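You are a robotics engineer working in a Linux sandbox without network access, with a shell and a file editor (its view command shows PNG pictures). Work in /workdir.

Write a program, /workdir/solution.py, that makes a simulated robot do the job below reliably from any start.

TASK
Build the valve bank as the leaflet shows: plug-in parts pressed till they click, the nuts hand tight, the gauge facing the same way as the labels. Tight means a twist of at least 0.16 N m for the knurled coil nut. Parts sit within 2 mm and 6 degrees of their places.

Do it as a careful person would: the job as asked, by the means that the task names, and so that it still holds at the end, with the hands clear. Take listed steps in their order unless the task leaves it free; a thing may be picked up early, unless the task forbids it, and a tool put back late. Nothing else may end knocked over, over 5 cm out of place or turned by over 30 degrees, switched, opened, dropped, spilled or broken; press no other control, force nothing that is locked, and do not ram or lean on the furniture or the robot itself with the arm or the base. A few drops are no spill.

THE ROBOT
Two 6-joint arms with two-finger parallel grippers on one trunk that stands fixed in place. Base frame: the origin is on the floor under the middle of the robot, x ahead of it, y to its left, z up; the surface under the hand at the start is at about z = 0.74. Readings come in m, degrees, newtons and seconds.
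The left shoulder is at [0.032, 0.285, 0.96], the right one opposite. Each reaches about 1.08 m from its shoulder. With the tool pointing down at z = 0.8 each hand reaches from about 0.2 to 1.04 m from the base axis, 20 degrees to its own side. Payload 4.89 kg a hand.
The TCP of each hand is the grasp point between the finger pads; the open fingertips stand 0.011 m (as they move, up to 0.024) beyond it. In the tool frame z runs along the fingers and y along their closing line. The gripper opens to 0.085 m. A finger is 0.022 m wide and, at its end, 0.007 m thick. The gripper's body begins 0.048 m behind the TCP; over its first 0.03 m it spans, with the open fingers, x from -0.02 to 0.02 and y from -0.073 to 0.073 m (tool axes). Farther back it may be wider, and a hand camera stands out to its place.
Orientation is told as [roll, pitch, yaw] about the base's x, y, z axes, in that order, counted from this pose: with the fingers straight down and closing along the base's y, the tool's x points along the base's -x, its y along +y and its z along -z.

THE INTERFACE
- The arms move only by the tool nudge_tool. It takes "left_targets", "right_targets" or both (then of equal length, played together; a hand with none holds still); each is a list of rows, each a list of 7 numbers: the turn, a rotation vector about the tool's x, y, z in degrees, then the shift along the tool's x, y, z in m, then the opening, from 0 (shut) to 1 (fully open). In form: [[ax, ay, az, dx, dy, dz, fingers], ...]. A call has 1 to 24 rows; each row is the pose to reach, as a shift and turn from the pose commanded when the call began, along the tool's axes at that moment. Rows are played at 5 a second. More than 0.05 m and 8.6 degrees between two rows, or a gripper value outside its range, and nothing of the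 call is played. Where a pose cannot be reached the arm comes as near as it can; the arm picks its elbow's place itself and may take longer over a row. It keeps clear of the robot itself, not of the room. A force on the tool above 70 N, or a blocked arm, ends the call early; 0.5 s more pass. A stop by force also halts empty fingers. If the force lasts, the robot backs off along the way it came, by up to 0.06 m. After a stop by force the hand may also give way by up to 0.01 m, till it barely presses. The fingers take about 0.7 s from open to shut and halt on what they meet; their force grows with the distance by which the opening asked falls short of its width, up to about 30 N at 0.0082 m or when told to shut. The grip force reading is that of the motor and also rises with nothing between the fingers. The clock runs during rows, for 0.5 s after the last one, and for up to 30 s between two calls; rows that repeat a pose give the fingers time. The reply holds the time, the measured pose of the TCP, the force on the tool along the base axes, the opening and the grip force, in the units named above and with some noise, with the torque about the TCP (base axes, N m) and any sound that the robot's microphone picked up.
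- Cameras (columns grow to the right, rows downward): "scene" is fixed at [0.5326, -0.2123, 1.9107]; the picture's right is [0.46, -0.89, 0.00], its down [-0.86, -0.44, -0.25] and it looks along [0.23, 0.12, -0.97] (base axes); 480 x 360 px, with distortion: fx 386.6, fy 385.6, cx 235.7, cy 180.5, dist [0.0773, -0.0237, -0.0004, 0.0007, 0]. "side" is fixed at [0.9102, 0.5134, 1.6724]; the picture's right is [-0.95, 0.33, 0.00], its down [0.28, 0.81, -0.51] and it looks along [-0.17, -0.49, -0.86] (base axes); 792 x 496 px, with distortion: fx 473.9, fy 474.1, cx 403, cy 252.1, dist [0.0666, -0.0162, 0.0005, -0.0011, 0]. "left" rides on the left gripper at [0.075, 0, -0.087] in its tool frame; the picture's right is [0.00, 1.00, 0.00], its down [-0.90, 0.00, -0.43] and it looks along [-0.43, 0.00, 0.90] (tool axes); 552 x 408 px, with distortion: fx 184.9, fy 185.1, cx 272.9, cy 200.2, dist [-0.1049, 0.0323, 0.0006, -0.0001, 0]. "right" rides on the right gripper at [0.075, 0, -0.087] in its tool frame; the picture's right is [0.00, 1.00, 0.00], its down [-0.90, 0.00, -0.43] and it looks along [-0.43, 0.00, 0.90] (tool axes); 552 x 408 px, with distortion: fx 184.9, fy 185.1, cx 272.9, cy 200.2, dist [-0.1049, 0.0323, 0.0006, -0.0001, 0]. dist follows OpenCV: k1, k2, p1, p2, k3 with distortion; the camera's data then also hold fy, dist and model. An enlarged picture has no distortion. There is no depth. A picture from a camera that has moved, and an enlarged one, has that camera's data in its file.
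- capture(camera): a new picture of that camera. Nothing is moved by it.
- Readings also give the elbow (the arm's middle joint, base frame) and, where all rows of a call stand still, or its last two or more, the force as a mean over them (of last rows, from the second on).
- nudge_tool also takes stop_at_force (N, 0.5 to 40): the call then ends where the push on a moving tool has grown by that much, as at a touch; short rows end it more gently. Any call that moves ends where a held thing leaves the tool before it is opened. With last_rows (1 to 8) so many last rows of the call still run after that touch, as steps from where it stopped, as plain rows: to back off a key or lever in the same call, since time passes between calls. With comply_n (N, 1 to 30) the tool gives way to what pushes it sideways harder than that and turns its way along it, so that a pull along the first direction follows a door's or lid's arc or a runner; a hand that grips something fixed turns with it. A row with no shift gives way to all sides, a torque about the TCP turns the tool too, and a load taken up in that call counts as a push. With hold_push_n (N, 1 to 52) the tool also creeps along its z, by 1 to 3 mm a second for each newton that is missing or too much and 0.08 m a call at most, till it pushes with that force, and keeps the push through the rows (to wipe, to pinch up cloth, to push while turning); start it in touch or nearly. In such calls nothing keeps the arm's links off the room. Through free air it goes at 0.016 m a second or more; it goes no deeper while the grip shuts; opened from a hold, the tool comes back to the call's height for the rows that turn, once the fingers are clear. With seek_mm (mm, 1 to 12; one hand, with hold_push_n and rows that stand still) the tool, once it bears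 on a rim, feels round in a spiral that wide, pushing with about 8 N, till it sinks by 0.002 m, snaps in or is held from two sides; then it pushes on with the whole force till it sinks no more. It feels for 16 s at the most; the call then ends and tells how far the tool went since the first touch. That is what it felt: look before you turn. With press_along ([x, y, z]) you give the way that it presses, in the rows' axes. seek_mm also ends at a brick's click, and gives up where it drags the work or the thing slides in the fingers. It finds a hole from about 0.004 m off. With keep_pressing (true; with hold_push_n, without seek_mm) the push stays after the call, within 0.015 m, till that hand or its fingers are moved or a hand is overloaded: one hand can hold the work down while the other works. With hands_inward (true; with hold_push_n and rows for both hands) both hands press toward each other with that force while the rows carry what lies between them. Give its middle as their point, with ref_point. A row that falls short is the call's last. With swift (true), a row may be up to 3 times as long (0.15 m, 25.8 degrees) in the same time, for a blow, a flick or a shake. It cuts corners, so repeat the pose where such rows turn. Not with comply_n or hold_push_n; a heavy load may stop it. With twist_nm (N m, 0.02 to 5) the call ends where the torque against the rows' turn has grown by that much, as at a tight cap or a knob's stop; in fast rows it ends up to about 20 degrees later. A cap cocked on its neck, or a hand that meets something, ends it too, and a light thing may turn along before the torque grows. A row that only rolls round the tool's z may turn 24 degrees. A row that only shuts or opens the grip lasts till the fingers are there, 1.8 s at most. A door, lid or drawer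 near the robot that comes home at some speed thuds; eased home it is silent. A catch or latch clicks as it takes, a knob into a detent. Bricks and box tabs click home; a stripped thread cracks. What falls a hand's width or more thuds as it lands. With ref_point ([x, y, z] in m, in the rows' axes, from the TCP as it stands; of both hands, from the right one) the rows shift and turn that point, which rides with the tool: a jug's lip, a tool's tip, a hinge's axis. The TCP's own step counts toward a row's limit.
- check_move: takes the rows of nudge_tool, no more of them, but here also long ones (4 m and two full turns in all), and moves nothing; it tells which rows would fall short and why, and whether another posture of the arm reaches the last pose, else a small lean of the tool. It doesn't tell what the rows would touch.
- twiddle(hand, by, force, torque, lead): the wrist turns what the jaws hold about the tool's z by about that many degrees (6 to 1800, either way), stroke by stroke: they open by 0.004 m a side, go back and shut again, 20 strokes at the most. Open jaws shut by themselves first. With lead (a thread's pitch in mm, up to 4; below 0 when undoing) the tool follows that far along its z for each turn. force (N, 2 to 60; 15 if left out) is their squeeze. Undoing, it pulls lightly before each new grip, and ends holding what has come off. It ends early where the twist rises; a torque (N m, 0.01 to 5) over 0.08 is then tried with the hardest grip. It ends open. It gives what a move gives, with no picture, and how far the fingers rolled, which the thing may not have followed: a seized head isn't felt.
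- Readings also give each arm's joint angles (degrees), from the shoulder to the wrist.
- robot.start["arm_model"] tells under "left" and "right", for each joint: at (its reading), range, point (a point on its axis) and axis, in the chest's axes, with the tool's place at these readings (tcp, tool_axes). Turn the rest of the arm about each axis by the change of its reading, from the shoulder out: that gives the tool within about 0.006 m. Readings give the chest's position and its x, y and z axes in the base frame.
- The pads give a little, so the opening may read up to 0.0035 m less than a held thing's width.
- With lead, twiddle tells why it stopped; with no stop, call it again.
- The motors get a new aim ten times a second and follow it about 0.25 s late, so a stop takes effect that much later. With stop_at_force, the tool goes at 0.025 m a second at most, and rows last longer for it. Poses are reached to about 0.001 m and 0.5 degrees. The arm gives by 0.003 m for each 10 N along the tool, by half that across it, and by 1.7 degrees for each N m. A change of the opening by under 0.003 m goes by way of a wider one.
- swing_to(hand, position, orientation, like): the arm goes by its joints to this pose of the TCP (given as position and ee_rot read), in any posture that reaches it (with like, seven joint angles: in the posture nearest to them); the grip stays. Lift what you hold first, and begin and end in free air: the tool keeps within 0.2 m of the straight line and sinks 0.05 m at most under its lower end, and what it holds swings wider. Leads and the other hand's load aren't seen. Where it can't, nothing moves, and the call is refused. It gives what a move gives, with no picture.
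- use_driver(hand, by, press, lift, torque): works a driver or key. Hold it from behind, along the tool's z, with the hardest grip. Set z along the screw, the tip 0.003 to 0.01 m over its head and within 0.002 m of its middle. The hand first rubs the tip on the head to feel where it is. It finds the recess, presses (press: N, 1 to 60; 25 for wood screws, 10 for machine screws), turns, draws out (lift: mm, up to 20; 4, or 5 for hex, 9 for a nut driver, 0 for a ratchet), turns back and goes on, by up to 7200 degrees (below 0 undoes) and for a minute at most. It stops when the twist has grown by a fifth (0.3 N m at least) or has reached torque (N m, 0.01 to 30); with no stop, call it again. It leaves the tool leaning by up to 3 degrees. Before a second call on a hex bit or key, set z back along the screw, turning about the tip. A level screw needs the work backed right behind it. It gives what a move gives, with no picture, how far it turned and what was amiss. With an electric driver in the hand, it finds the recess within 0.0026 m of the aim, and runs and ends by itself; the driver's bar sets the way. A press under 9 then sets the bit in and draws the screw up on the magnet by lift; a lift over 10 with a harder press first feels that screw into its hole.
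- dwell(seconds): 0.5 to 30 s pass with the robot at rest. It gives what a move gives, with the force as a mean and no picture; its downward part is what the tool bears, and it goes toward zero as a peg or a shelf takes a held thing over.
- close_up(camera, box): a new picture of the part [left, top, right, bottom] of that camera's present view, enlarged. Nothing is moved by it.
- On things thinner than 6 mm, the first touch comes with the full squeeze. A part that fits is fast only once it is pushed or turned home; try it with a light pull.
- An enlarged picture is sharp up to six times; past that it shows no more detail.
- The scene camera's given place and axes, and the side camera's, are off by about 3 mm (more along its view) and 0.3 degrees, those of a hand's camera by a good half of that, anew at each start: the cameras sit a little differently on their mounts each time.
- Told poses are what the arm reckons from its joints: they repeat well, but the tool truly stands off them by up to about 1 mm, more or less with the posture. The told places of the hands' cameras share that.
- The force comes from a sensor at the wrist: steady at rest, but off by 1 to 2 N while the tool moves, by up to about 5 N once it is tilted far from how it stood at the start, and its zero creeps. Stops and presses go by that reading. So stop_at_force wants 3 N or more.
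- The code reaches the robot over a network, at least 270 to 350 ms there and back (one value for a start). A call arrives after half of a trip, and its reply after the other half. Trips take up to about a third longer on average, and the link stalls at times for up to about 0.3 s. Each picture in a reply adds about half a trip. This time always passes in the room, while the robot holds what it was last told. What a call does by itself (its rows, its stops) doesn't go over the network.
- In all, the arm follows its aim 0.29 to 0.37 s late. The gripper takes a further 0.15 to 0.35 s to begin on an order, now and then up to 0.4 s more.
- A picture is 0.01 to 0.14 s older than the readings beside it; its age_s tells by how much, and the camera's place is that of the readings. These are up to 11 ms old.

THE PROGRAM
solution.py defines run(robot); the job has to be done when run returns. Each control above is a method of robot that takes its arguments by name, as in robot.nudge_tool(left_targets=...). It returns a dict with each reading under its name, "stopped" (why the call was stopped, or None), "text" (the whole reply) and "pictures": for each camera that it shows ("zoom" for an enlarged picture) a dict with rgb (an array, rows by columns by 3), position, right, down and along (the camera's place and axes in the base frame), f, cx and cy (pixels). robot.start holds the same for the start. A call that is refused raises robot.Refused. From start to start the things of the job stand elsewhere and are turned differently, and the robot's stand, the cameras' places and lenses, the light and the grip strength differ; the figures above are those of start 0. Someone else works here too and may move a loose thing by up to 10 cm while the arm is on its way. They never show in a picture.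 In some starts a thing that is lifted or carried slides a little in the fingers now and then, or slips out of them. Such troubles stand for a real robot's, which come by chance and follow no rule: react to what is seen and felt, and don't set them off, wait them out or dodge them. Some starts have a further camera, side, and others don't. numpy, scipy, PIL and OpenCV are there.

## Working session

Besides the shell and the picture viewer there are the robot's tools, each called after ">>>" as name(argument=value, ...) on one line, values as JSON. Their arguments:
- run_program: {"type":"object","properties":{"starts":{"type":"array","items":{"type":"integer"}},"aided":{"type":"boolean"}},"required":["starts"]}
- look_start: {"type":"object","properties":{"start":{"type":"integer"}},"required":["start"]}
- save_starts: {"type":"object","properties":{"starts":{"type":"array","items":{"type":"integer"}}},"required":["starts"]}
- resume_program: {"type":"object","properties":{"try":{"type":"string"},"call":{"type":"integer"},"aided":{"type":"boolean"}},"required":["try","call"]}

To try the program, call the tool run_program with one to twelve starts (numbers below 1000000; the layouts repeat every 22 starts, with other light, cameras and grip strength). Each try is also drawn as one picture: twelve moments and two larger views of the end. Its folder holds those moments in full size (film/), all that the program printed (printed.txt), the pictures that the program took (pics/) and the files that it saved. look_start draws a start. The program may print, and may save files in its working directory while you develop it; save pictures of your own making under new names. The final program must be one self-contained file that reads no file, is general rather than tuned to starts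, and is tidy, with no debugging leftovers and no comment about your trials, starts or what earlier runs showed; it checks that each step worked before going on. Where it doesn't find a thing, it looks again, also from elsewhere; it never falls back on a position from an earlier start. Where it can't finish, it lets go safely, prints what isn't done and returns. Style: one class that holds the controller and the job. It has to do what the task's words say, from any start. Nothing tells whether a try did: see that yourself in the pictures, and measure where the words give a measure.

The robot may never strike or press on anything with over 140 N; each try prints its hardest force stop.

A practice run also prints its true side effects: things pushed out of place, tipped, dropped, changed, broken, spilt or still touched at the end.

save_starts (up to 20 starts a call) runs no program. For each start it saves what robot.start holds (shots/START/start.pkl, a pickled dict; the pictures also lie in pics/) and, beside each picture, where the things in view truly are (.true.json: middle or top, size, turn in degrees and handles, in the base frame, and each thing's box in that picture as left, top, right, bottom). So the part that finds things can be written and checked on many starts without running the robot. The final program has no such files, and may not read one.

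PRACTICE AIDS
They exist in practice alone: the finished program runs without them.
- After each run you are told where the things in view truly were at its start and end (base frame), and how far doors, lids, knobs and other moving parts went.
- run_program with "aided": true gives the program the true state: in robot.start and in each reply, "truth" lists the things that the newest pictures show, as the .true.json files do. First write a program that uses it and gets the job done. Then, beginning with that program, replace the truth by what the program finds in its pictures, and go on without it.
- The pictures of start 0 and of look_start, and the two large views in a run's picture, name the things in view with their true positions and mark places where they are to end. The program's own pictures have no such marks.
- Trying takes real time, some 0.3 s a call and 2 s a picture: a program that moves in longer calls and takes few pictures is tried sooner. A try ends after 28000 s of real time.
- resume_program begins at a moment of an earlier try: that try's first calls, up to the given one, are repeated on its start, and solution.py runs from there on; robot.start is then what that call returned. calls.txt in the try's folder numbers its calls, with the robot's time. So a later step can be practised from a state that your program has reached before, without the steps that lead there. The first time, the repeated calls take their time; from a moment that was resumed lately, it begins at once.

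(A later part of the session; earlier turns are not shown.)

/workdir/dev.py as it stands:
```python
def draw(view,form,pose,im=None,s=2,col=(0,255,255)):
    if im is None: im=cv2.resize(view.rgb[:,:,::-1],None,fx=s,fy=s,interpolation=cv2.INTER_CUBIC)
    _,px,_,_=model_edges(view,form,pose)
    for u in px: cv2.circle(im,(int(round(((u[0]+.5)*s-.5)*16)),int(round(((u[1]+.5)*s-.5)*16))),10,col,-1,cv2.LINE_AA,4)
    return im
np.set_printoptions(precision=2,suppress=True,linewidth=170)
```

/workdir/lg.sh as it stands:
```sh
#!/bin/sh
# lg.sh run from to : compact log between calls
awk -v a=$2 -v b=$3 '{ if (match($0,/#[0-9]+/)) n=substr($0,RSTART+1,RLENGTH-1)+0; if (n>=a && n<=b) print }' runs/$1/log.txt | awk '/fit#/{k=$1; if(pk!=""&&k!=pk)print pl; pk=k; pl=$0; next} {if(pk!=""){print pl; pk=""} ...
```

```bash
cd /workdir && grep -v '^ ' runs/017_start25/log.txt | cut -c1-260 | sed -n 1,60p
```

```text
STEP 1 gasket #33 real 151s
TAKE after #33 gasket right [ 774.1 -211.1  757. ] -> [899.3 -32.3 770. ] seat tilt 6>6 w32 gc0.0 slack 5.0 6.0 cost 1.56 1
HEIGHT gasket -0.3 due 0
STEP 2 gasket #52 real 200s
TAKE after #52 gasket right [ 765.9 -155.6  757. ] -> [899.4 -90.3 770. ] seat tilt 6>6 w32 gc0.0 slack 5.0 6.0 cost 1.29 1
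HEIGHT gasket -0.4 due 0
STEP 3 gasket #71 real 233s
TAKE after #71 gasket right [ 757.7 -100.8  757. ] -> [ 899.5 -148.3  770. ] seat tilt 0>0 w32 gc0.0 slack 5.0 6.0 cost 1.26 1
HEIGHT gasket -0.5 due 0
STEP 4 gasket #89 real 265s
TAKE after #89 gasket right [749.8 -45.7 757. ] -> [ 899.6 -206.3  770. ] seat tilt 0>0 w32 gc0.0 slack 5.0 6.0 cost 1.26 1
HEIGHT gasket -0.3 due 0
STEP 5 red valve #111 real 302s
TAKE after #111 red valve right [1020. -106.  740.] -> [899.3 -32.3 771. ] seat tilt 28>28 w10 gc1.0 slack 6.0 6.0 cost 3.07 1
HEIGHT red valve -0.6 due 0
STEP 6 blue valve #140 real 357s
TAKE after #140 blue valve right [674.9 326.9 740. ] -> [899.4 -90.3 771. ] seat tilt 28>28 w30 gc0.0 slack 6.0 5.0 cost 2.04 1
HEIGHT blue valve -0.6 due 0
STEP 7 green valve #175 real 438s
TAKE after #175 green valve left [1001.8  138.6  740. ] -> [ 899.5 -148.3  771. ] seat tilt 36>36 w30 gc0.0 slack 6.0 5.0 cost 2.48 1
TROUBLE #186 Step 7, green valve: the green valve has slipped out of the fingers
WITHDRAW
SEARCH #201 6 views 61s new: ['green valveT [96, 96, -14] up[1.0, 0.0, 0.0] m0.49'] low: ['silencer [-24, -473, -7] up[0.0, 0.0, 1.0] m0.53', 'nut [-226, 153, -22] up[0.0, 0.0, 1.0] m0.47'] missing []
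ROOM #201 green valve
TROUBLE #201 Step 7, green valve: the hands can't get at the green valve
WITHDRAW
SEARCH #211 5 views 59s new: [] low: ['silencer [-24, -473, -7] up[0.0, 0.0, 1.0] m0.53', 'nut [-226, 153, -22] up[0.0, 0.0, 1.0] m0.47'] missing []
ROOM #211 green valve
TROUBLE #211 Step 7, green valve: the hands can't get at the green valve
WITHDRAW
SEARCH #220 5 views 58s new: [] low: ['silencer [-24, -473, -7] up[0.0, 0.0, 1.0] m0.53', 'nut [-226, 153, -22] up[0.0, 0.0, 1.0] m0.47'] missing []
ROOM #220 green valve
TROUBLE #220 Step 7, green valve: the hands can't get at the green valve
WITHDRAW
SEARCH #229 5 views 59s new: [] low: ['silencer [-24, -473, -7] up[0.0, 0.0, 1.0] m0.53', 'nut [-226, 153, -22] up[0.0, 0.0, 1.0] m0.47'] missing []
ROOM #229 green valve
TROUBLE #229 Step 7, green valve: the hands can't get at the green valve
WITHDRAW
SEARCH #238 5 views 59s new: [] low: ['silencer [-24, -473, -7] up[0.0, 0.0, 1.0] m0.53', 'nut [-226, 153, -22] up[0.0, 0.0, 1.0] m0.47', 'green valveT [96, 97, -14] up[1.0, 0.0, 0.01] m0.55'] missing []
ROOM #238 green valve
TROUBLE #238 Step 7, green valve: the hands can't get at the green valve
WITHDRAW
SEARCH #247 5 views 53s new: [] low: ['silencer [-24, -473, -7] up[0.0, 0.0, 1.0] m0.53', 'nut [-226, 153, -22] up[0.0, 0.0, 1.0] m0.47', 'green valveT [96, 97, -14] up[1.0, 0.01, 0.01] m0.55'] missing []
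ROOM #247 green valve
TROUBLE #247 Step 7, green valve: the hands can't get at the green valve
WITHDRAW
SEARCH #256 5 views 56s new: [] low: ['silencer [-24, -473, -7] up[0.0, 0.0, 1.0] m0.53', 'nut [-226, 153, -22] up[0.0, 0.0, 1.0] m0.47'] missing []
ROOM #256 green valve
TROUBLE #256 Step 7, green valve: the hands can't get at the green valve
WITHDRAW
SEARCH #265 5 views 71s new: [] low: ['silencer [-24, -473, -7] up[0.0, 0.0, 1.0] m0.53', 'nut [-226, 153, -22] up[0.0, 0.0, 1.0] m0.47', 'green valveT [96, 97, -14] up[1.0, 0.01, 0.01] m0.55'] missing []
ROOM #265 green valve
TROUBLE #265 Step 7, green valve: the hands can't get at the green valve
WITHDRAW
SEARCH #274 5 views 66s new: [] low: ['silencer [-24, -473, -7] up[0.0, 0.0, 1.0] m0.53', 'nut [-226, 153, -22] up[0.0, 0.0, 1.0] m0.47', 'green valveT [96, 96, -15] up[1.0, 0.0, 0.0] m0.55'] missing []
ROOM #274 green valve
TROUBLE #274 Step 7, green valve: the hands can't get at the green valve
WITHDRAW
SEARCH #283 5 views 55s new: [] low: ['silencer [-24, -473, -7] up[0.0, 0.0, 1.0] m0.53', 'nut [-226, 153, -22] up[0.0, 0.0, 1.0] m0.47', 'green valveT [96, 97, -14] up[1.0, 0.01, 0.02] m0.54'] missing []
ROOM #283 green valve
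```

View /workdir/runs/017_start25/film.png

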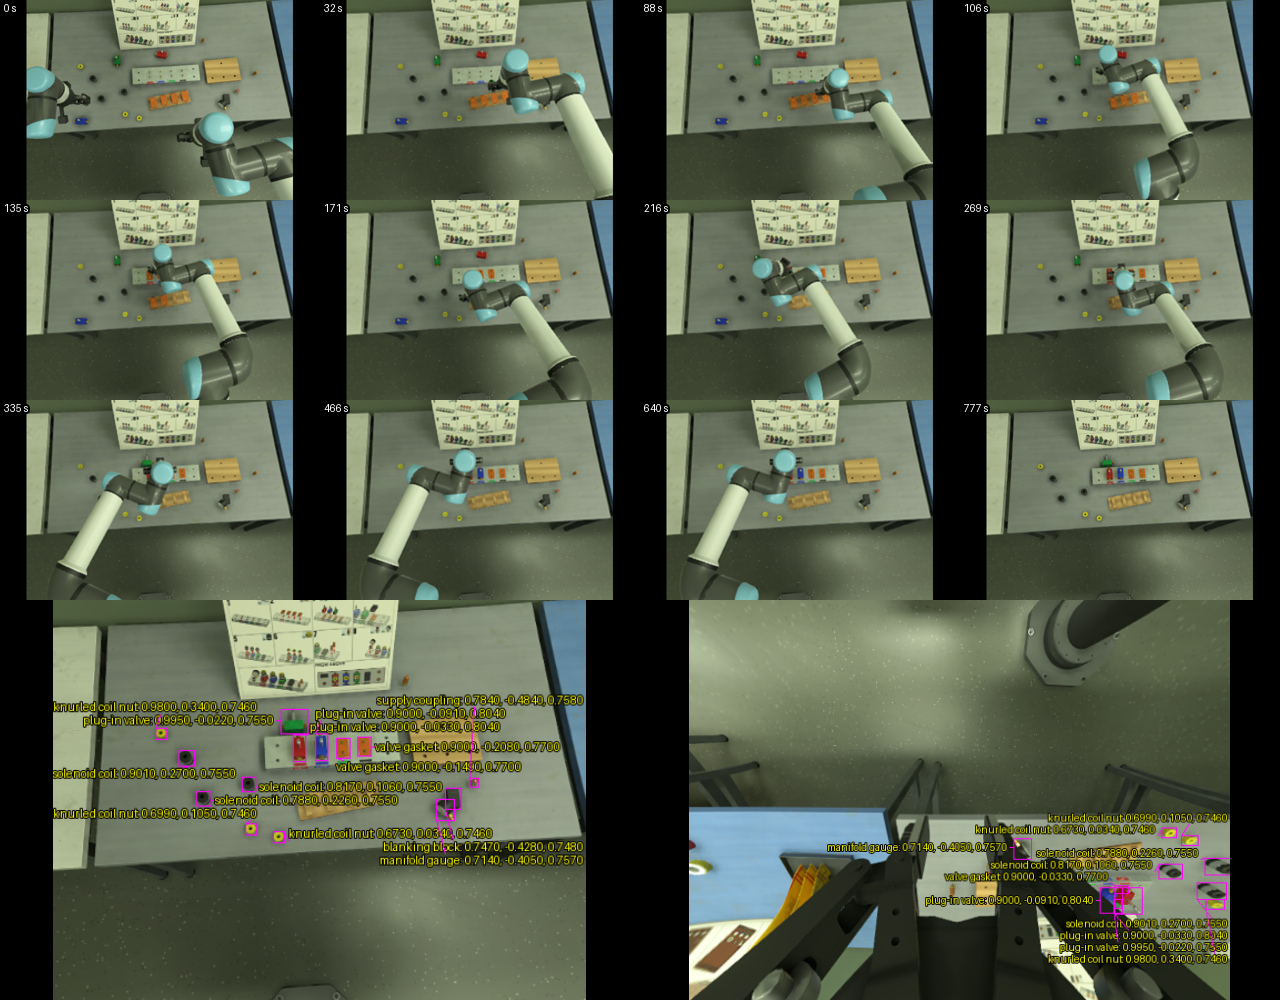

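View /workdir/runs/017_start43/film.png

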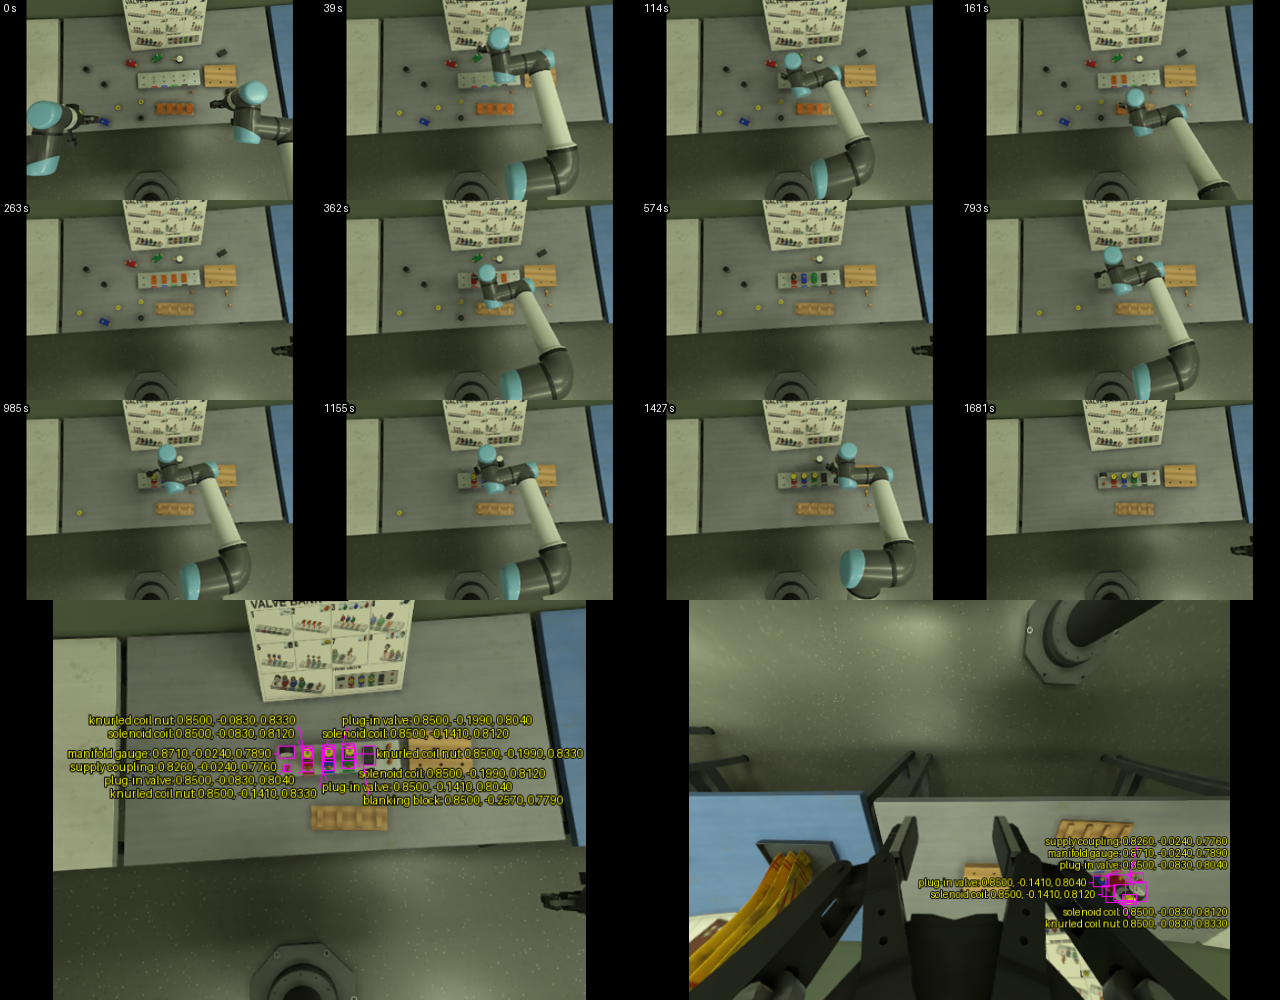

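```bash
cd /workdir && for r in 22 35 43; do echo == $r; grep -v '^ ' runs/017_start$r/log.txt | grep -v '^HEIGHT.* -0\.\|^STEP' | cut -c1-230 | grep -v 'seat tilt.* 1$'; grep -c pop runs/017_start$r/log.txt;  grep -c crack runs/017_start$r/log.txt; done; grep '^STEP' runs/017_start43/log.txt | tr '\n' ';'
```

```text
== 22
HEIGHT gasket 0.2 due 0
HEIGHT gasket 0.0 due 0
HEIGHT gasket 0.1 due 0
HEIGHT gasket 0.3 due 0
FAST False
SLIP () green valve [3.4 0.  2.5] [-0.  -2.6 -0. ]
HEIGHT blanking block 0.1 due 0
FAST False
HEIGHT coil 0.0 due 0
HEIGHT coil 0.0 due 0
HEIGHT nut 0.3 due 0
HEIGHT nut 0.2 due 0
HEIGHT silencer 0.4 due 0
HEIGHT silencer 0.3 due 0
HEIGHT coupling 0.8 due 0
HEIGHT gauge 0.3 due 0
WITHDRAW
TROUBLE #662 The valve bank is built.
0
0
== 35
FAST False
HEIGHT coil 0.1 due 0
HEIGHT nut 0.1 due 0
HEIGHT nut 0.0 due 0
HEIGHT silencer 0.1 due 0
HEIGHT gauge 0.3 due 0
WITHDRAW
TROUBLE #658 The valve bank is built.
0
0
== 43
HEIGHT gasket 0.1 due 0
HEIGHT gasket 0.1 due 0
TROUBLE #78 Step 3, gasket: the gasket has slipped out of the fingers
WITHDRAW
SEARCH #91 5 views 11s new: ['gasket [-173, 6, -10] up[0.0, 0.0, 1.0] m0.82'] low: [] missing []
HEIGHT gasket 0.2 due 0
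HEIGHT gasket 0.2 due 0
HEIGHT red valve 0.2 due 0
TROUBLE #232 Step 8, blanking block: the blanking block has slipped out of the fingers
WITHDRAW
SEARCH #245 5 views 16s new: ['blanking block [149, -326, -20] up[0.0, 0.0, 1.0] m0.77'] low: [] missing []
HEIGHT blanking block 0.4 due 0
HEIGHT coil 0.1 due 0
TROUBLE #299 Step 10, coil: the coil has slipped out of the fingers
WITHDRAW
SEARCH #312 5 views 3s new: ['coil [89, 534, -12] up[0.02, 1.0, 0.0] m0.88'] low: [] missing []
HEIGHT nut 0.1 due 0
HEIGHT nut 0.2 due 0
HEIGHT nut 0.1 due 0
HEIGHT silencer 0.5 due 0
HEIGHT silencer 0.2 due 1
HEIGHT coupling 0.6 due 0
TAKE after #666 gauge right [ 977.1 -201.5  753.7] -> [695.5  41.  753.7] stop tilt 12>12 w42 gc0.0 slack 6.0 6.0 cost 4.48 2
TROUBLE #675 Step 18, gauge: the gauge has slipped out of the fingers
WITHDRAW
SEARCH #688 5 views 22s new: ['gauge [107, -64, -17] up[0.09, -1.0, 0.0] m0.77'] low: [] missing []
TAKE after #688 gauge right [ 954.7 -202.9  753.7] -> [658.6  10.  753.7] stop tilt 12>12 w42 gc0.0 slack 6.0 6.0 cost 4.47 2
HEIGHT gauge 0.3 due 0
WITHDRAW
TROUBLE #728 The valve bank is built.
1
0
STEP 1 gasket #32 real 118s;STEP 2 gasket #52 real 172s;STEP 3 gasket #69 real 205s;STEP 4 gasket #108 real 289s;STEP 5 red valve #127 real 323s;STEP 6 blue valve #159 real 390s;STEP 7 green valve #195 real 488s;STEP 8 blanking block #224 real 559s;STEP 9 coil #266 real 661s;STEP 10 coil #287 real 696s;STEP 11 coil #331 real 772s;STEP 12 nut #350 real 810s;STEP 13 nut #430 real 1183s;STEP 14 nut #512 real 1559s;STEP 15 silencer #587 real 1881s;STEP 16 silencer #616 real 1938s;STEP 17 coupling #640 real 1987s;STEP 18 gauge #666 real 2069s;
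```

```bash
cd /workdir && for r in 22 35 43; do echo == $r; awk '/^STEP/{print ""; printf "%s: ",$3} /twist [-0-9]/{ if (n++%2==0) a=$2; else printf "%.2f ",a-$2} /screw_down.*stopped|screw_down.*torque/{printf "S"}' runs/017_start$r/log.txt | grep nut; done; grep -n 'screw_down' runs/017_start43/log.txt | grep -i 'stop\|torque\|twist' | cut -c1-260 | head -8
```

```text
== 22
nut: 0.03 0.02 0.04 0.02 0.01 0.01 0.01 0.04 0.02 -0.02 0.04 S-0.21 S-0.21 
nut: 0.02 0.03 0.01 0.01 0.01 0.03 0.02 0.03 0.02 0.03 0.03 S-0.20 S-0.18 
nut: 0.02 0.02 0.04 0.01 0.01 0.04 0.02 0.02 0.02 0.03 0.01 S-0.20 S-0.28 
== 35
nut: 0.04 0.01 0.02 0.01 0.05 0.01 0.00 0.02 0.01 0.03 0.04 S-0.17 S-0.16 
nut: 0.02 0.03 0.04 0.04 0.04 0.03 0.02 0.03 0.01 0.01 0.02 S-0.18 S-0.16 
nut: 0.03 0.04 0.00 0.03 0.03 0.03 0.01 0.02 0.03 0.04 0.02 S-0.18 S-0.13 
== 43
nut: 0.02 -0.00 0.00 0.03 0.02 0.03 0.01 0.03 0.01 0.02 0.01 S-0.20 S-0.19 
nut: 0.02 0.01 0.06 0.02 0.04 0.02 -0.00 0.02 0.03 0.02 0.03 S-0.20 S-0.17 
nut: 0.01 0.03 0.04 0.04 0.02 0.03 0.01 0.04 0.04 0.05 0.03 S-0.21 S-0.19 
519:  #422 916s screw_down<secure<install r [849.7 -82.7 855.5] [  0.2  -0.3 -44.9] F [0.6 0.4 0.9] Tz -0.21 gap 26.0 41.9  stopped in row 20 (right hand): the torque grew by the amount asked; the commanded pose is now the measured on
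525:  #426 926s screw_down<secure<install r [849.9 -83.3 855.7] [ 0.  -0.1 97.5] F [ 0.2 -0.2  0.3] Tz -0.21 gap 26.0 42.0  stopped in row 3 (right hand): the torque grew by the amount asked; the commanded pose is now the measured one
633:  #504 1148s screw_down<secure<install r [ 849.4 -140.2  854.9] [  0.3   0.  -43.3] F [0.1 1.4 0.2] Tz -0.21 gap 26.0 41.5  stopped in row 20 (right hand): the torque grew by the amount asked; the commanded pose is now the measured on
639:  #508 1159s screw_down<secure<install r [ 850.  -141.1  855.5] [ 0.  -0.2 98.9] F [1.1 0.5 0.3] Tz -0.2 gap 26.0 42.1  stopped in row 3 (right hand): the torque grew by the amount asked; the commanded pose is now the measured one
741:  #579 1375s screw_down<secure<install r [ 849.7 -198.7  855.3] [ -0.3  -0.1 -58.2] F [0.4 1.9 0.5] Tz -0.23 gap 26.0 41.9  stopped in row 20 (right hand): the torque grew by the amount asked; the commanded pose is now the measured on
747:  #583 1385s screw_down<secure<install r [ 849.9 -198.6  855.3] [ 0.1 -0.2 82.7] F [0.9 0.9 0.4] Tz -0.2 gap 25.5 41.8  stopped in row 3 (right hand): the torque grew by the amount asked; the commanded pose is now the measured one
```

```bash
cd /workdir && ./lg.sh 017_start43 416 430 230; ./lg.sh 017_start35 395 420 200 | tail -32; grep -n -B12 -A14 pop runs/017_start43/log.txt | grep -v fit# | cut -c1-190
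```

```text
 #416 895s move<settle<screw_down r [849.6 -83.2 856.1] [-0.2 -0.2 102.7] F [0.3 0.1 0. ] Tz -0.02 gap 35.6 0.2 
 #417 896s fingers<screw_down<secure r [849.8 -83.2 856. ] [-0.2 -0.2 102.8] F [1.4 0.2 0.3] Tz -0.02 gap 26.0 42.0 
 #418 902s screw_down<secure<install r [850.1 -83.2 855.3] [0. -0.2 -73.1] F [-0.3 0. -0.1] Tz 0.02 gap 26.0 42.3 
 twist 0.020
 #419 904s fingers<screw_down<secure r [850.1 -83.2 855.3] [0. -0.1 -73.1] F [-0.4 0.2 -0.3] Tz 0.01 gap 35.6 0.0 
 twist 0.010
 #420 909s screw_down<secure<install r [849.9 -83.2 855.7] [0.2 -0.2 103. ] F [0.1 0.5 -0.1] Tz -0.01 gap 35.6 0.1 
 #421 911s fingers<screw_down<secure r [849.9 -82.9 856. ] [0.1 -0.2 102.9] F [1. 1.2 0.6] Tz -0.03 gap 26.0 42.2 
 #422 916s screw_down<secure<install r [849.7 -82.7 855.5] [0.2 -0.3 -44.9] F [0.6 0.4 0.9] Tz -0.21 gap 26.0 41.9 STOP20 the torque grew by the amount asked; the commanded pose is now the measured on
 twist -0.211
 #423 918s fingers<screw_down<secure r [849.7 -82.7 855.6] [0.2 -0.3 -44.5] F [1. 0.6 -0.5] Tz -0.01 gap 35.6 0.1 
 twist -0.011
 #424 922s screw_down<secure<install r [849.8 -83. 855.5] [0. -0.1 103.2] F [0.8 0.2 0.4] Tz -0.02 gap 35.6 0.1 
 #425 924s fingers<screw_down<secure r [849.9 -83.2 855.7] [0. -0.1 103.3] F [0.6 0.2 0.7] Tz 0.04 gap 26.0 42.1 
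 #426 926s screw_down<secure<install r [849.9 -83.3 855.7] [0. -0.1 97.5] F [0.2 -0.2 0.3] Tz -0.21 gap 26.0 42.0 STOP3 the torque grew by the amount asked; the commanded pose is now the measured one
 twist -0.210
 #427 927s fingers<screw_down<secure r [849.9 -83.3 855.7] [0. -0.1 98.6] F [1.3 0.8 1.2] Tz -0.02 gap 35.6 0.1 
 twist -0.020
 #428 929s rise<screw_down<secure r [849.5 -83.6 900.3] [0. -0.1 98.6] F [-0.3 1.2 -0.2] Tz -0.02 gap 35.6 0.1 
 fit#429 manifold 0.86 [849.8 -169.9 768.1] d [-1.7 -0.9 0.1] [0. -0. 0.2]
 fit#430 nut 0.71 [849.5 -82.8 827.3] d [-0.3 0.1 0.1] [-0.1 -0. -0.1]
HEIGHT nut 0.1 due 0
STEP 13 nut #430 real 1183s
TAKE after #430 nut right [701.8 131.4 740. ] -> [850.6 -141. 835. ] seat tilt 0>0 w26 gc0.0 slack 6.0 6.0 cost 1.15 1
 #395 767s fingers<take<advance r [615.5 -212.1 767.3] [0. 0. 44.5] F [-0.2 0. -0.1] Tz 0.05 gap 25.9 24.5 
 fit#396 nut 0.83 [615. -212.3 740.2] d [-0. 0.1 0.2] [-0.7 0.7 0. ]
 #397 769s rise<take<advance r [614.4 -212.1 811.8] [0.1 0. 44.5] F [-0.3 0.6 -0.1] Tz 0.0 gap 25.9 24.8 
 #398 772s travel<bring<enter r [850.8 -141.1 882.5] [0.1 -0.2 15.1] F [-1.1 0.2 -0.2] Tz 0.05 gap 25.9 25.0 
 fit#399 nut 0.88 [850.2 -141.5 855.1] d [-0. -0. -0.] [-0.2 0.8 0. ]
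 fit#400 manifold 0.98 [849.7 -170.6 768. ] d [0.4 1. -0. ] [0. 0. -0.]
 #401 775s lower<enter<install r [849.8 -141.8 867.8] [0.1 -0.2 15.1] F [0. 0.1 0.6] Tz 0.05 gap 25.9 24.8 
 #402 778s lower<feel_down<enter r [849.9 -141.2 861.9] [-0.3 0.3 15.1] F [-0.3 0.7 -0.1] Tz 0.04 gap 25.9 25.0 STOP5 
 #403 781s install<advance<complete r [849.7 -141.6 861.5] [-0.2 0.5 -75.3] F [0.3 0.7 2.8] Tz 0.07 gap 25.9 25.1 
 #404 782s fingers<let_go<install r [849.8 -141.7 860.9] [-0.3 0.5 -75.3] F [0. 0.1 0. ] Tz 0.03 gap 38.1 0.0 
 #405 784s rise<let_go<install r [849.8 -141.8 905.6] [-0.3 0.5 -75.3] F [0.1 0.1 -0.6] Tz 0.03 gap 38.1 0.0 
 #406 786s fingers<travel<screw_down r [849.8 -141.8 905.9] [-0.3 0.5 -75.3] F [-0.5 0.2 0.1] Tz 0.02 gap 35.9 0.2 
 #407 792s travel<screw_down<secure r [850.7 -141.7 881.2] [0. -0.1 88.2] F [-0.4 0.3 0.6] Tz 0.04 gap 35.9 0.1 
 #408 794s travel<screw_down<secure r [850.6 -141.9 878.9] [0. -0.1 103. ] F [-0.5 0.9 -0.1] Tz 0.03 gap 35.9 0.0 
 fit#409 manifold 0.87 [849.8 -170. 768.3] d [0.5 -0.4 0.3] [0. -0. -0.]
 #410 796s lower<screw_down<secure r [850.3 -141. 855.4] [0. -0.1 103. ] F [-0.6 0.1 0.1] Tz 0.04 gap 35.9 0.0 
 #411 798s fingers<screw_down<secure r [849.9 -141.1 855.6] [0.1 0.4 103. ] F [-2.1 -0.5 0.4] Tz 0.03 gap 25.9 24.9 
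 #412 804s screw_down<secure<install r [850.1 -140.9 854.8] [0.2 0. -73.2] F [-0.2 -0.5 2.8] Tz 0.06 gap 25.9 24.6 
 twist 0.060
 #413 805s fingers<screw_down<secure r [849.7 -141.1 853.6] [0.2 0.2 -73. ] F [0. 0.3 0.1] Tz 0.04 gap 35.5 0.0 
 twist 0.040
 #414 811s screw_down<secure<install r [850. -140.8 855.6] [0. 0. 103.1] F [-0.5 0.4 0.2] Tz 0.03 gap 35.5 0.0 
 #415 812s fingers<screw_down<secure r [849.9 -140.9 855.6] [0. 0. 103.1] F [-0.9 0.3 0.2] Tz 0.03 gap 25.9 24.6 
 #416 818s screw_down<secure<install r [850. -141. 854.7] [-0.1 -0.1 -73.4] F [-0.2 -2.5 0.1] Tz 0.07 gap 25.9 24.7 
 twist 0.071
 #417 819s fingers<screw_down<secure r [850.2 -141. 855.9] [-0.1 -0.1 -73.4] F [-0.7 0.2 0.2] Tz 0.04 gap 35.5 0.1 
 twist 0.040
 #418 825s screw_down<secure<install r [849.7 -141. 855.8] [0.1 -0.1 103. ] F [-0.1 0.2 -0.3] Tz 0.03 gap 35.5 0.1 
 #419 826s fingers<screw_down<secure r [849.9 -141. 855.5] [0.1 -0.2 102.9] F [0.4 0.7 0.3] Tz 0.05 gap 25.9 24.8 
 #420 832s screw_down<secure<install r [849.9 -141.2 854.7] [0. -0.4 -73. ] F [0.3 -2.7 0.3] Tz 0.07 gap 25.9 25.1 
 twist 0.071
797-  #620 1445s move<settle<take r [ 734.5 -494.6  812.3] [  0.  -45.   -3.3] F [ 1.8  1.2 -1.6] Tz -0.14 gap 25.2 0.0  
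798-  #621 1448s lower<take<advance r [ 733.  -495.5  767.1] [  0.  -45.   -3.3] F [ 0.4  1.4 -0.5] Tz -0.14 gap 25.2 0.1  
800-  #623 1451s fingers<take<advance r [ 732.9 -495.5  767. ] [  0.  -45.   -3.3] F [ 0.3  1.3 -0.8] Tz -0.11 gap 14.8 41.5  
802-  #625 1453s rise<take<advance r [ 732.7 -495.3  811.8] [  0.  -45.   -3.3] F [ 0.8  1.3 -1.9] Tz -0.17 gap 14.8 41.4  
803-  #626 1459s travel<bring<enter r [ 837.3 -334.6  822.1] [  0.   44.8 -60. ] F [1.5 1.  0.6] Tz 0.19 gap 14.8 42.2  
806-  #629 1462s lower<enter<install r [ 837.3 -334.9  809.2] [  0.   44.9 -60. ] F [1.  0.9 0.9] Tz 0.15 gap 14.8 41.6  
807-  #630 1466s lower<feel_down<enter r [ 837.1 -334.7  796.3] [  0.   45.1 -60.5] F [ 2.   0.5 -0.7] Tz 0.17 gap 14.8 41.6 snap stopped in row 12 (right hand): the force on the tool change
808:  #631 1467s fingers<let_go<install r [ 837.1 -334.5  797.1] [  0.   45.1 -60.5] F [0.1 0.1 0.8] Tz 0.03 gap 24.9 0.1 pop 
809-  #632 1469s rise<let_go<install r [ 836.8 -334.7  842.5] [  0.   45.  -60.5] F [0.6 0.1 0. ] Tz 0.06 gap 24.9 0.1  
813-HEIGHT silencer 0.2 due 1
814-  #635 1473s fingers<travel<press_on_top r [ 836.9 -334.7  842.4] [  0.   45.1 -60.5] F [0.7 0.3 0.5] Tz 0.07 gap 0.0 33.9  
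815-  #636 1477s travel<press_on_top<secure r [ 827.8 -318.1  868.6] [ 0.2  0.2 30.1] F [0.4 0.8 0.1] Tz -0.02 gap 0.0 33.4  
818-  #638 1480s move<settle<press_on_top r [ 827.7 -318.2  869.6] [ 0.  -0.2 30. ] F [0.  1.  0.6] Tz -0.02 gap 0.0 34.0  
819-  #639 1486s lower<press_on_top<secure r [ 827.5 -317.4  823.8] [-0.1 -0.2 30. ] F [0.4 1.  1.1] Tz -0.01 gap 0.0 33.9 snap stopped in row 24 (right hand): the force on the tool changed 
820-  #640 1488s rise<press_on_top<secure r [ 827.3 -317.4  868.3] [-0.1 -0.3 30. ] F [0.4 1.8 0.5] Tz -0.05 gap 0.0 33.1  
821-STEP 17 coupling #640 real 1987s
822-TAKE after #640 coupling right [ 676.2 -503.1  740. ] -> [827.  -23.9 757. ] seat tilt 0>0 w15 gc0.0 slack 6.0 6.0 cost 1.14 1
```

```bash
cd /workdir && cat t6.py; cat rp.py; cat lib.py | head -50
```

```text
from t4 import *
PARTS=pickle.load(open('parts.pkl','rb'))
def sim(i):
    t0=time.time(); M=FIX[i][0].copy(); M[2,3]=0.768; fixed=list(zip((MANIFOLD,RACK,HOLDER,LEAFLET),(M,*FIX[i][1:])))
    parts=[Record(kind=k,pose=p) for k,p in PARTS[i]]
    area=np.array([p.pose[:3,3] for p in parts]+[T[:3,3] for _,T in fixed])
    out=''; n=0; tools={h:moved(DOWN,(0.45,0.58*SIDES[h],1.05)) for h in SIDES}
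    for kind,seat in STEPS:
        s=''
        for k in range(5):
            ms=[]
            for p in [p for p in parts if p.kind==kind]:
                maps=height_maps(fixed+things_of([q for q in parts if q is not p]))
                m=plan(maps,p,seatings(kind,M@seat),stopovers(kind,free_places(maps,area),M@STEPS[17][1]),tools)
                if m: ms.append(m); m.maps=maps
                if m and m.cost<1.7: break
            if not ms:
                s+='FAIL'; p=[p for p in parts if p.kind==kind][0]; maps=height_maps(fixed+things_of([q for q in parts if q is not p]))
                def feas(stops):
                    o=set()
                    for st in stops:
                        for h in SIDES:
                            for j in np.flatnonzero(np.isfinite(grip_costs(kind,st,h,None,())))[:150]:
                                g=KINDS[kind].grips[j]
                                if best_fit(maps,h,[q@g.pose for q in stroke(kind,st)],g.width): o.add((h[0],int(j)))
                    return sorted(o)
                a=feas([stop_at(q) for q in likenesses(p)]); b=feas(seatings(kind,M@seat)[:2])
                s+='(%s yaw%.0f pick %s seat %s) '%((carry(inverse(M),p.pose[:3,3])*1000).round(),heading(p.pose[:3,2] if p.pose[2,2]<0.9 else p.pose[:3,0]),a if len(a)<8 else len(a),b if len(b)<8 else len(b)); parts=[q for q in parts if q is not p]; fixed.append((SHAPES[kind],M@seat)); break
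            m=min(ms,key=lambda m:m.cost); n+=1
            a,b=m.source@m.grip.pose,m.target.pose@m.grip.pose
            r=route(m.maps,m.hand,tools[m.hand],shift(z=HOVER)@a,m.grip.width+0.01); tools[m.hand]=shift(z=HOVER)@b
            s+='%s%.0f>%.0f%s%s%s '%(m.hand[0].upper(),angle_of(-a[2,2]),angle_of(-b[2,2]),'s' if m.grip.width<0.011 else '','!'*int(m.taking<0.003)+'?'*int(m.leaving<0.003),'' if r else 'NOROUTE')
            m.part.pose=m.target.pose
            if m.target.seat: parts=[q for q in parts if q is not m.part]; fixed.append((SHAPES[kind],M@seat)); break
        if s!='R0>0 ' and ('FAIL' in s or 'NOR' in s or not os.environ.get('Q')): out+=kind[:3]+':'+s
    out and print(i,(M[:2,3]*1000).round(),n,'%.0fs'%(time.time()-t0),out,flush=True)
if __name__=='__main__':
    from multiprocessing import Pool
    cv2.setNumThreads(1)
    for k,K in KINDS.items():
        if k in('blue valve','green valve'): continue
        d=[depth_in(SHAPES[k],carry(g.pose,gripper_points(round(g.width*1000)+1))).max()*1000 for g in K.grips]
        print(k,len(d),'%.1f'%max(d),end='; ')
    print()
    ids=[int(a) for a in sys.argv[1:]] or list(range(22))
    with Pool(2) as p: p.map(sim,ids,1)
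from lib import *
import pickle,glob,json
FORMS={**SHAPES,'manifold':MANIFOLD,'rack':RACK,'holder':HOLDER,'leaflet':LEAFLET}
def records(run):
    out=[]
    with open(f'/workdir/runs/{run}/fits.pkl','rb') as f:
        while True:
            try: r=Record(**pickle.load(f)); r.run=run; out.append(r)
            except EOFError: return out
@lru_cache(maxsize=None)
def picmap(run):
    calls=[int(l.split()[0]) for l in open(f'/workdir/runs/{run}/calls.txt') if 'close_up' in l]
    fs=sorted(glob.glob(f'/workdir/runs/{run}/pics/*zoom.png'),key=lambda f:int(f.split('/')[-1].split('_')[0]))
    return dict(zip(calls,fs))
def view_of(r):
    rgb=cv2.imread(picmap(r.run)[r.n])[:,:,::-1]
    v=make_view(dict(rgb=rgb,f=r.focal[0],fy=r.focal[1],cx=r.centre[0],cy=r.centre[1]),r.pose)
    v.tool=r.tool; v.hand=r.hand
    v.blockers=[(FORMS[n] if n!='gripper' else gripper(round(r.gap/MM)),p) for n,p in r.blockers]
    return v
def draw(view,form,pose,s=1.5):
    im=cv2.resize(view.rgb[:,:,::-1],None,fx=s,fy=s,interpolation=cv2.INTER_CUBIC)
    for u in model_edges(view,form,pose)[1]: cv2.circle(im,(int(round(((u[0]+.5)*s-.5)*16)),int(round(((u[1]+.5)*s-.5)*16))),10,(0,255,255),-1,cv2.LINE_AA,4)
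    return im
def sheet(ims,cols,out='/workdir/v.png'):
    while len(ims)%cols: ims.append(ims[0]*0)
    cv2.imwrite(out,np.vstack([np.hstack(ims[i:i+cols]) for i in range(0,len(ims),cols)]))
def runs(pat): return [p.split('/')[-1] for p in sorted(glob.glob(f'/workdir/runs/{pat}*'))]
np.set_printoptions(precision=2,suppress=True,linewidth=200)
import glob,pickle,sys,time,os
for f in sorted(glob.glob('/workdir/src/[a-f]_*.py')): exec(compile(open(f).read(),f,'exec'))
exec(open('/workdir/dev.py').read())
from util import truth
def survey(i):
    out=[]
    for d in pickle.load(open(glob.glob(f'/workdir/runs/01[34]_start{i}/survey.pkl')[0],'rb')):
        v=make_view(d['pic'],d['pose']); v.tool=d['tool']; v.hand=d['hand']; v.blockers=[(gripper(85),d['tool'])]; out.append(v)
    return out
def tile(ims,cols,path='/workdir/v.png',w=None):
    ims=list(ims)
    if w: ims=[cv2.resize(i,(w,int(w*i.shape[0]/i.shape[1])),interpolation=cv2.INTER_AREA) for i in ims]
    ims=[cv2.resize(i,ims[0].shape[1::-1]) for i in ims]
    while len(ims)%cols: ims.append(ims[0]*0)
    cv2.imwrite(path,np.vstack([np.hstack(ims[i:i+cols]) for i in range(0,len(ims),cols)]))
def ortho_of(vs,z=0.74,res=0.002,get=lambda v:v.rgb):
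    xs=np.arange(1.25,0.5,-res); ys=np.arange(0.62,-0.92,-res)
    P=np.stack([*np.meshgrid(xs,ys,indexing='ij'),np.full((len(xs),len(ys)),z)],-1)
    best=np.full(P.shape[:2],9.); out=np.zeros(P.shape,np.uint8)
    for v in vs:
        px=project(v,P); ok=in_picture(v,px)&(px[...,1]<v.size[1]-45); d=np.where(ok,length((P-v.eye)[...,:2]),9)
        im=cv2.remap(get(v),px.astype(np.float32),None,cv2.INTER_LINEAR); m=d<best; out[m]=im[m]; best=np.minimum(best,d)
    return out
```

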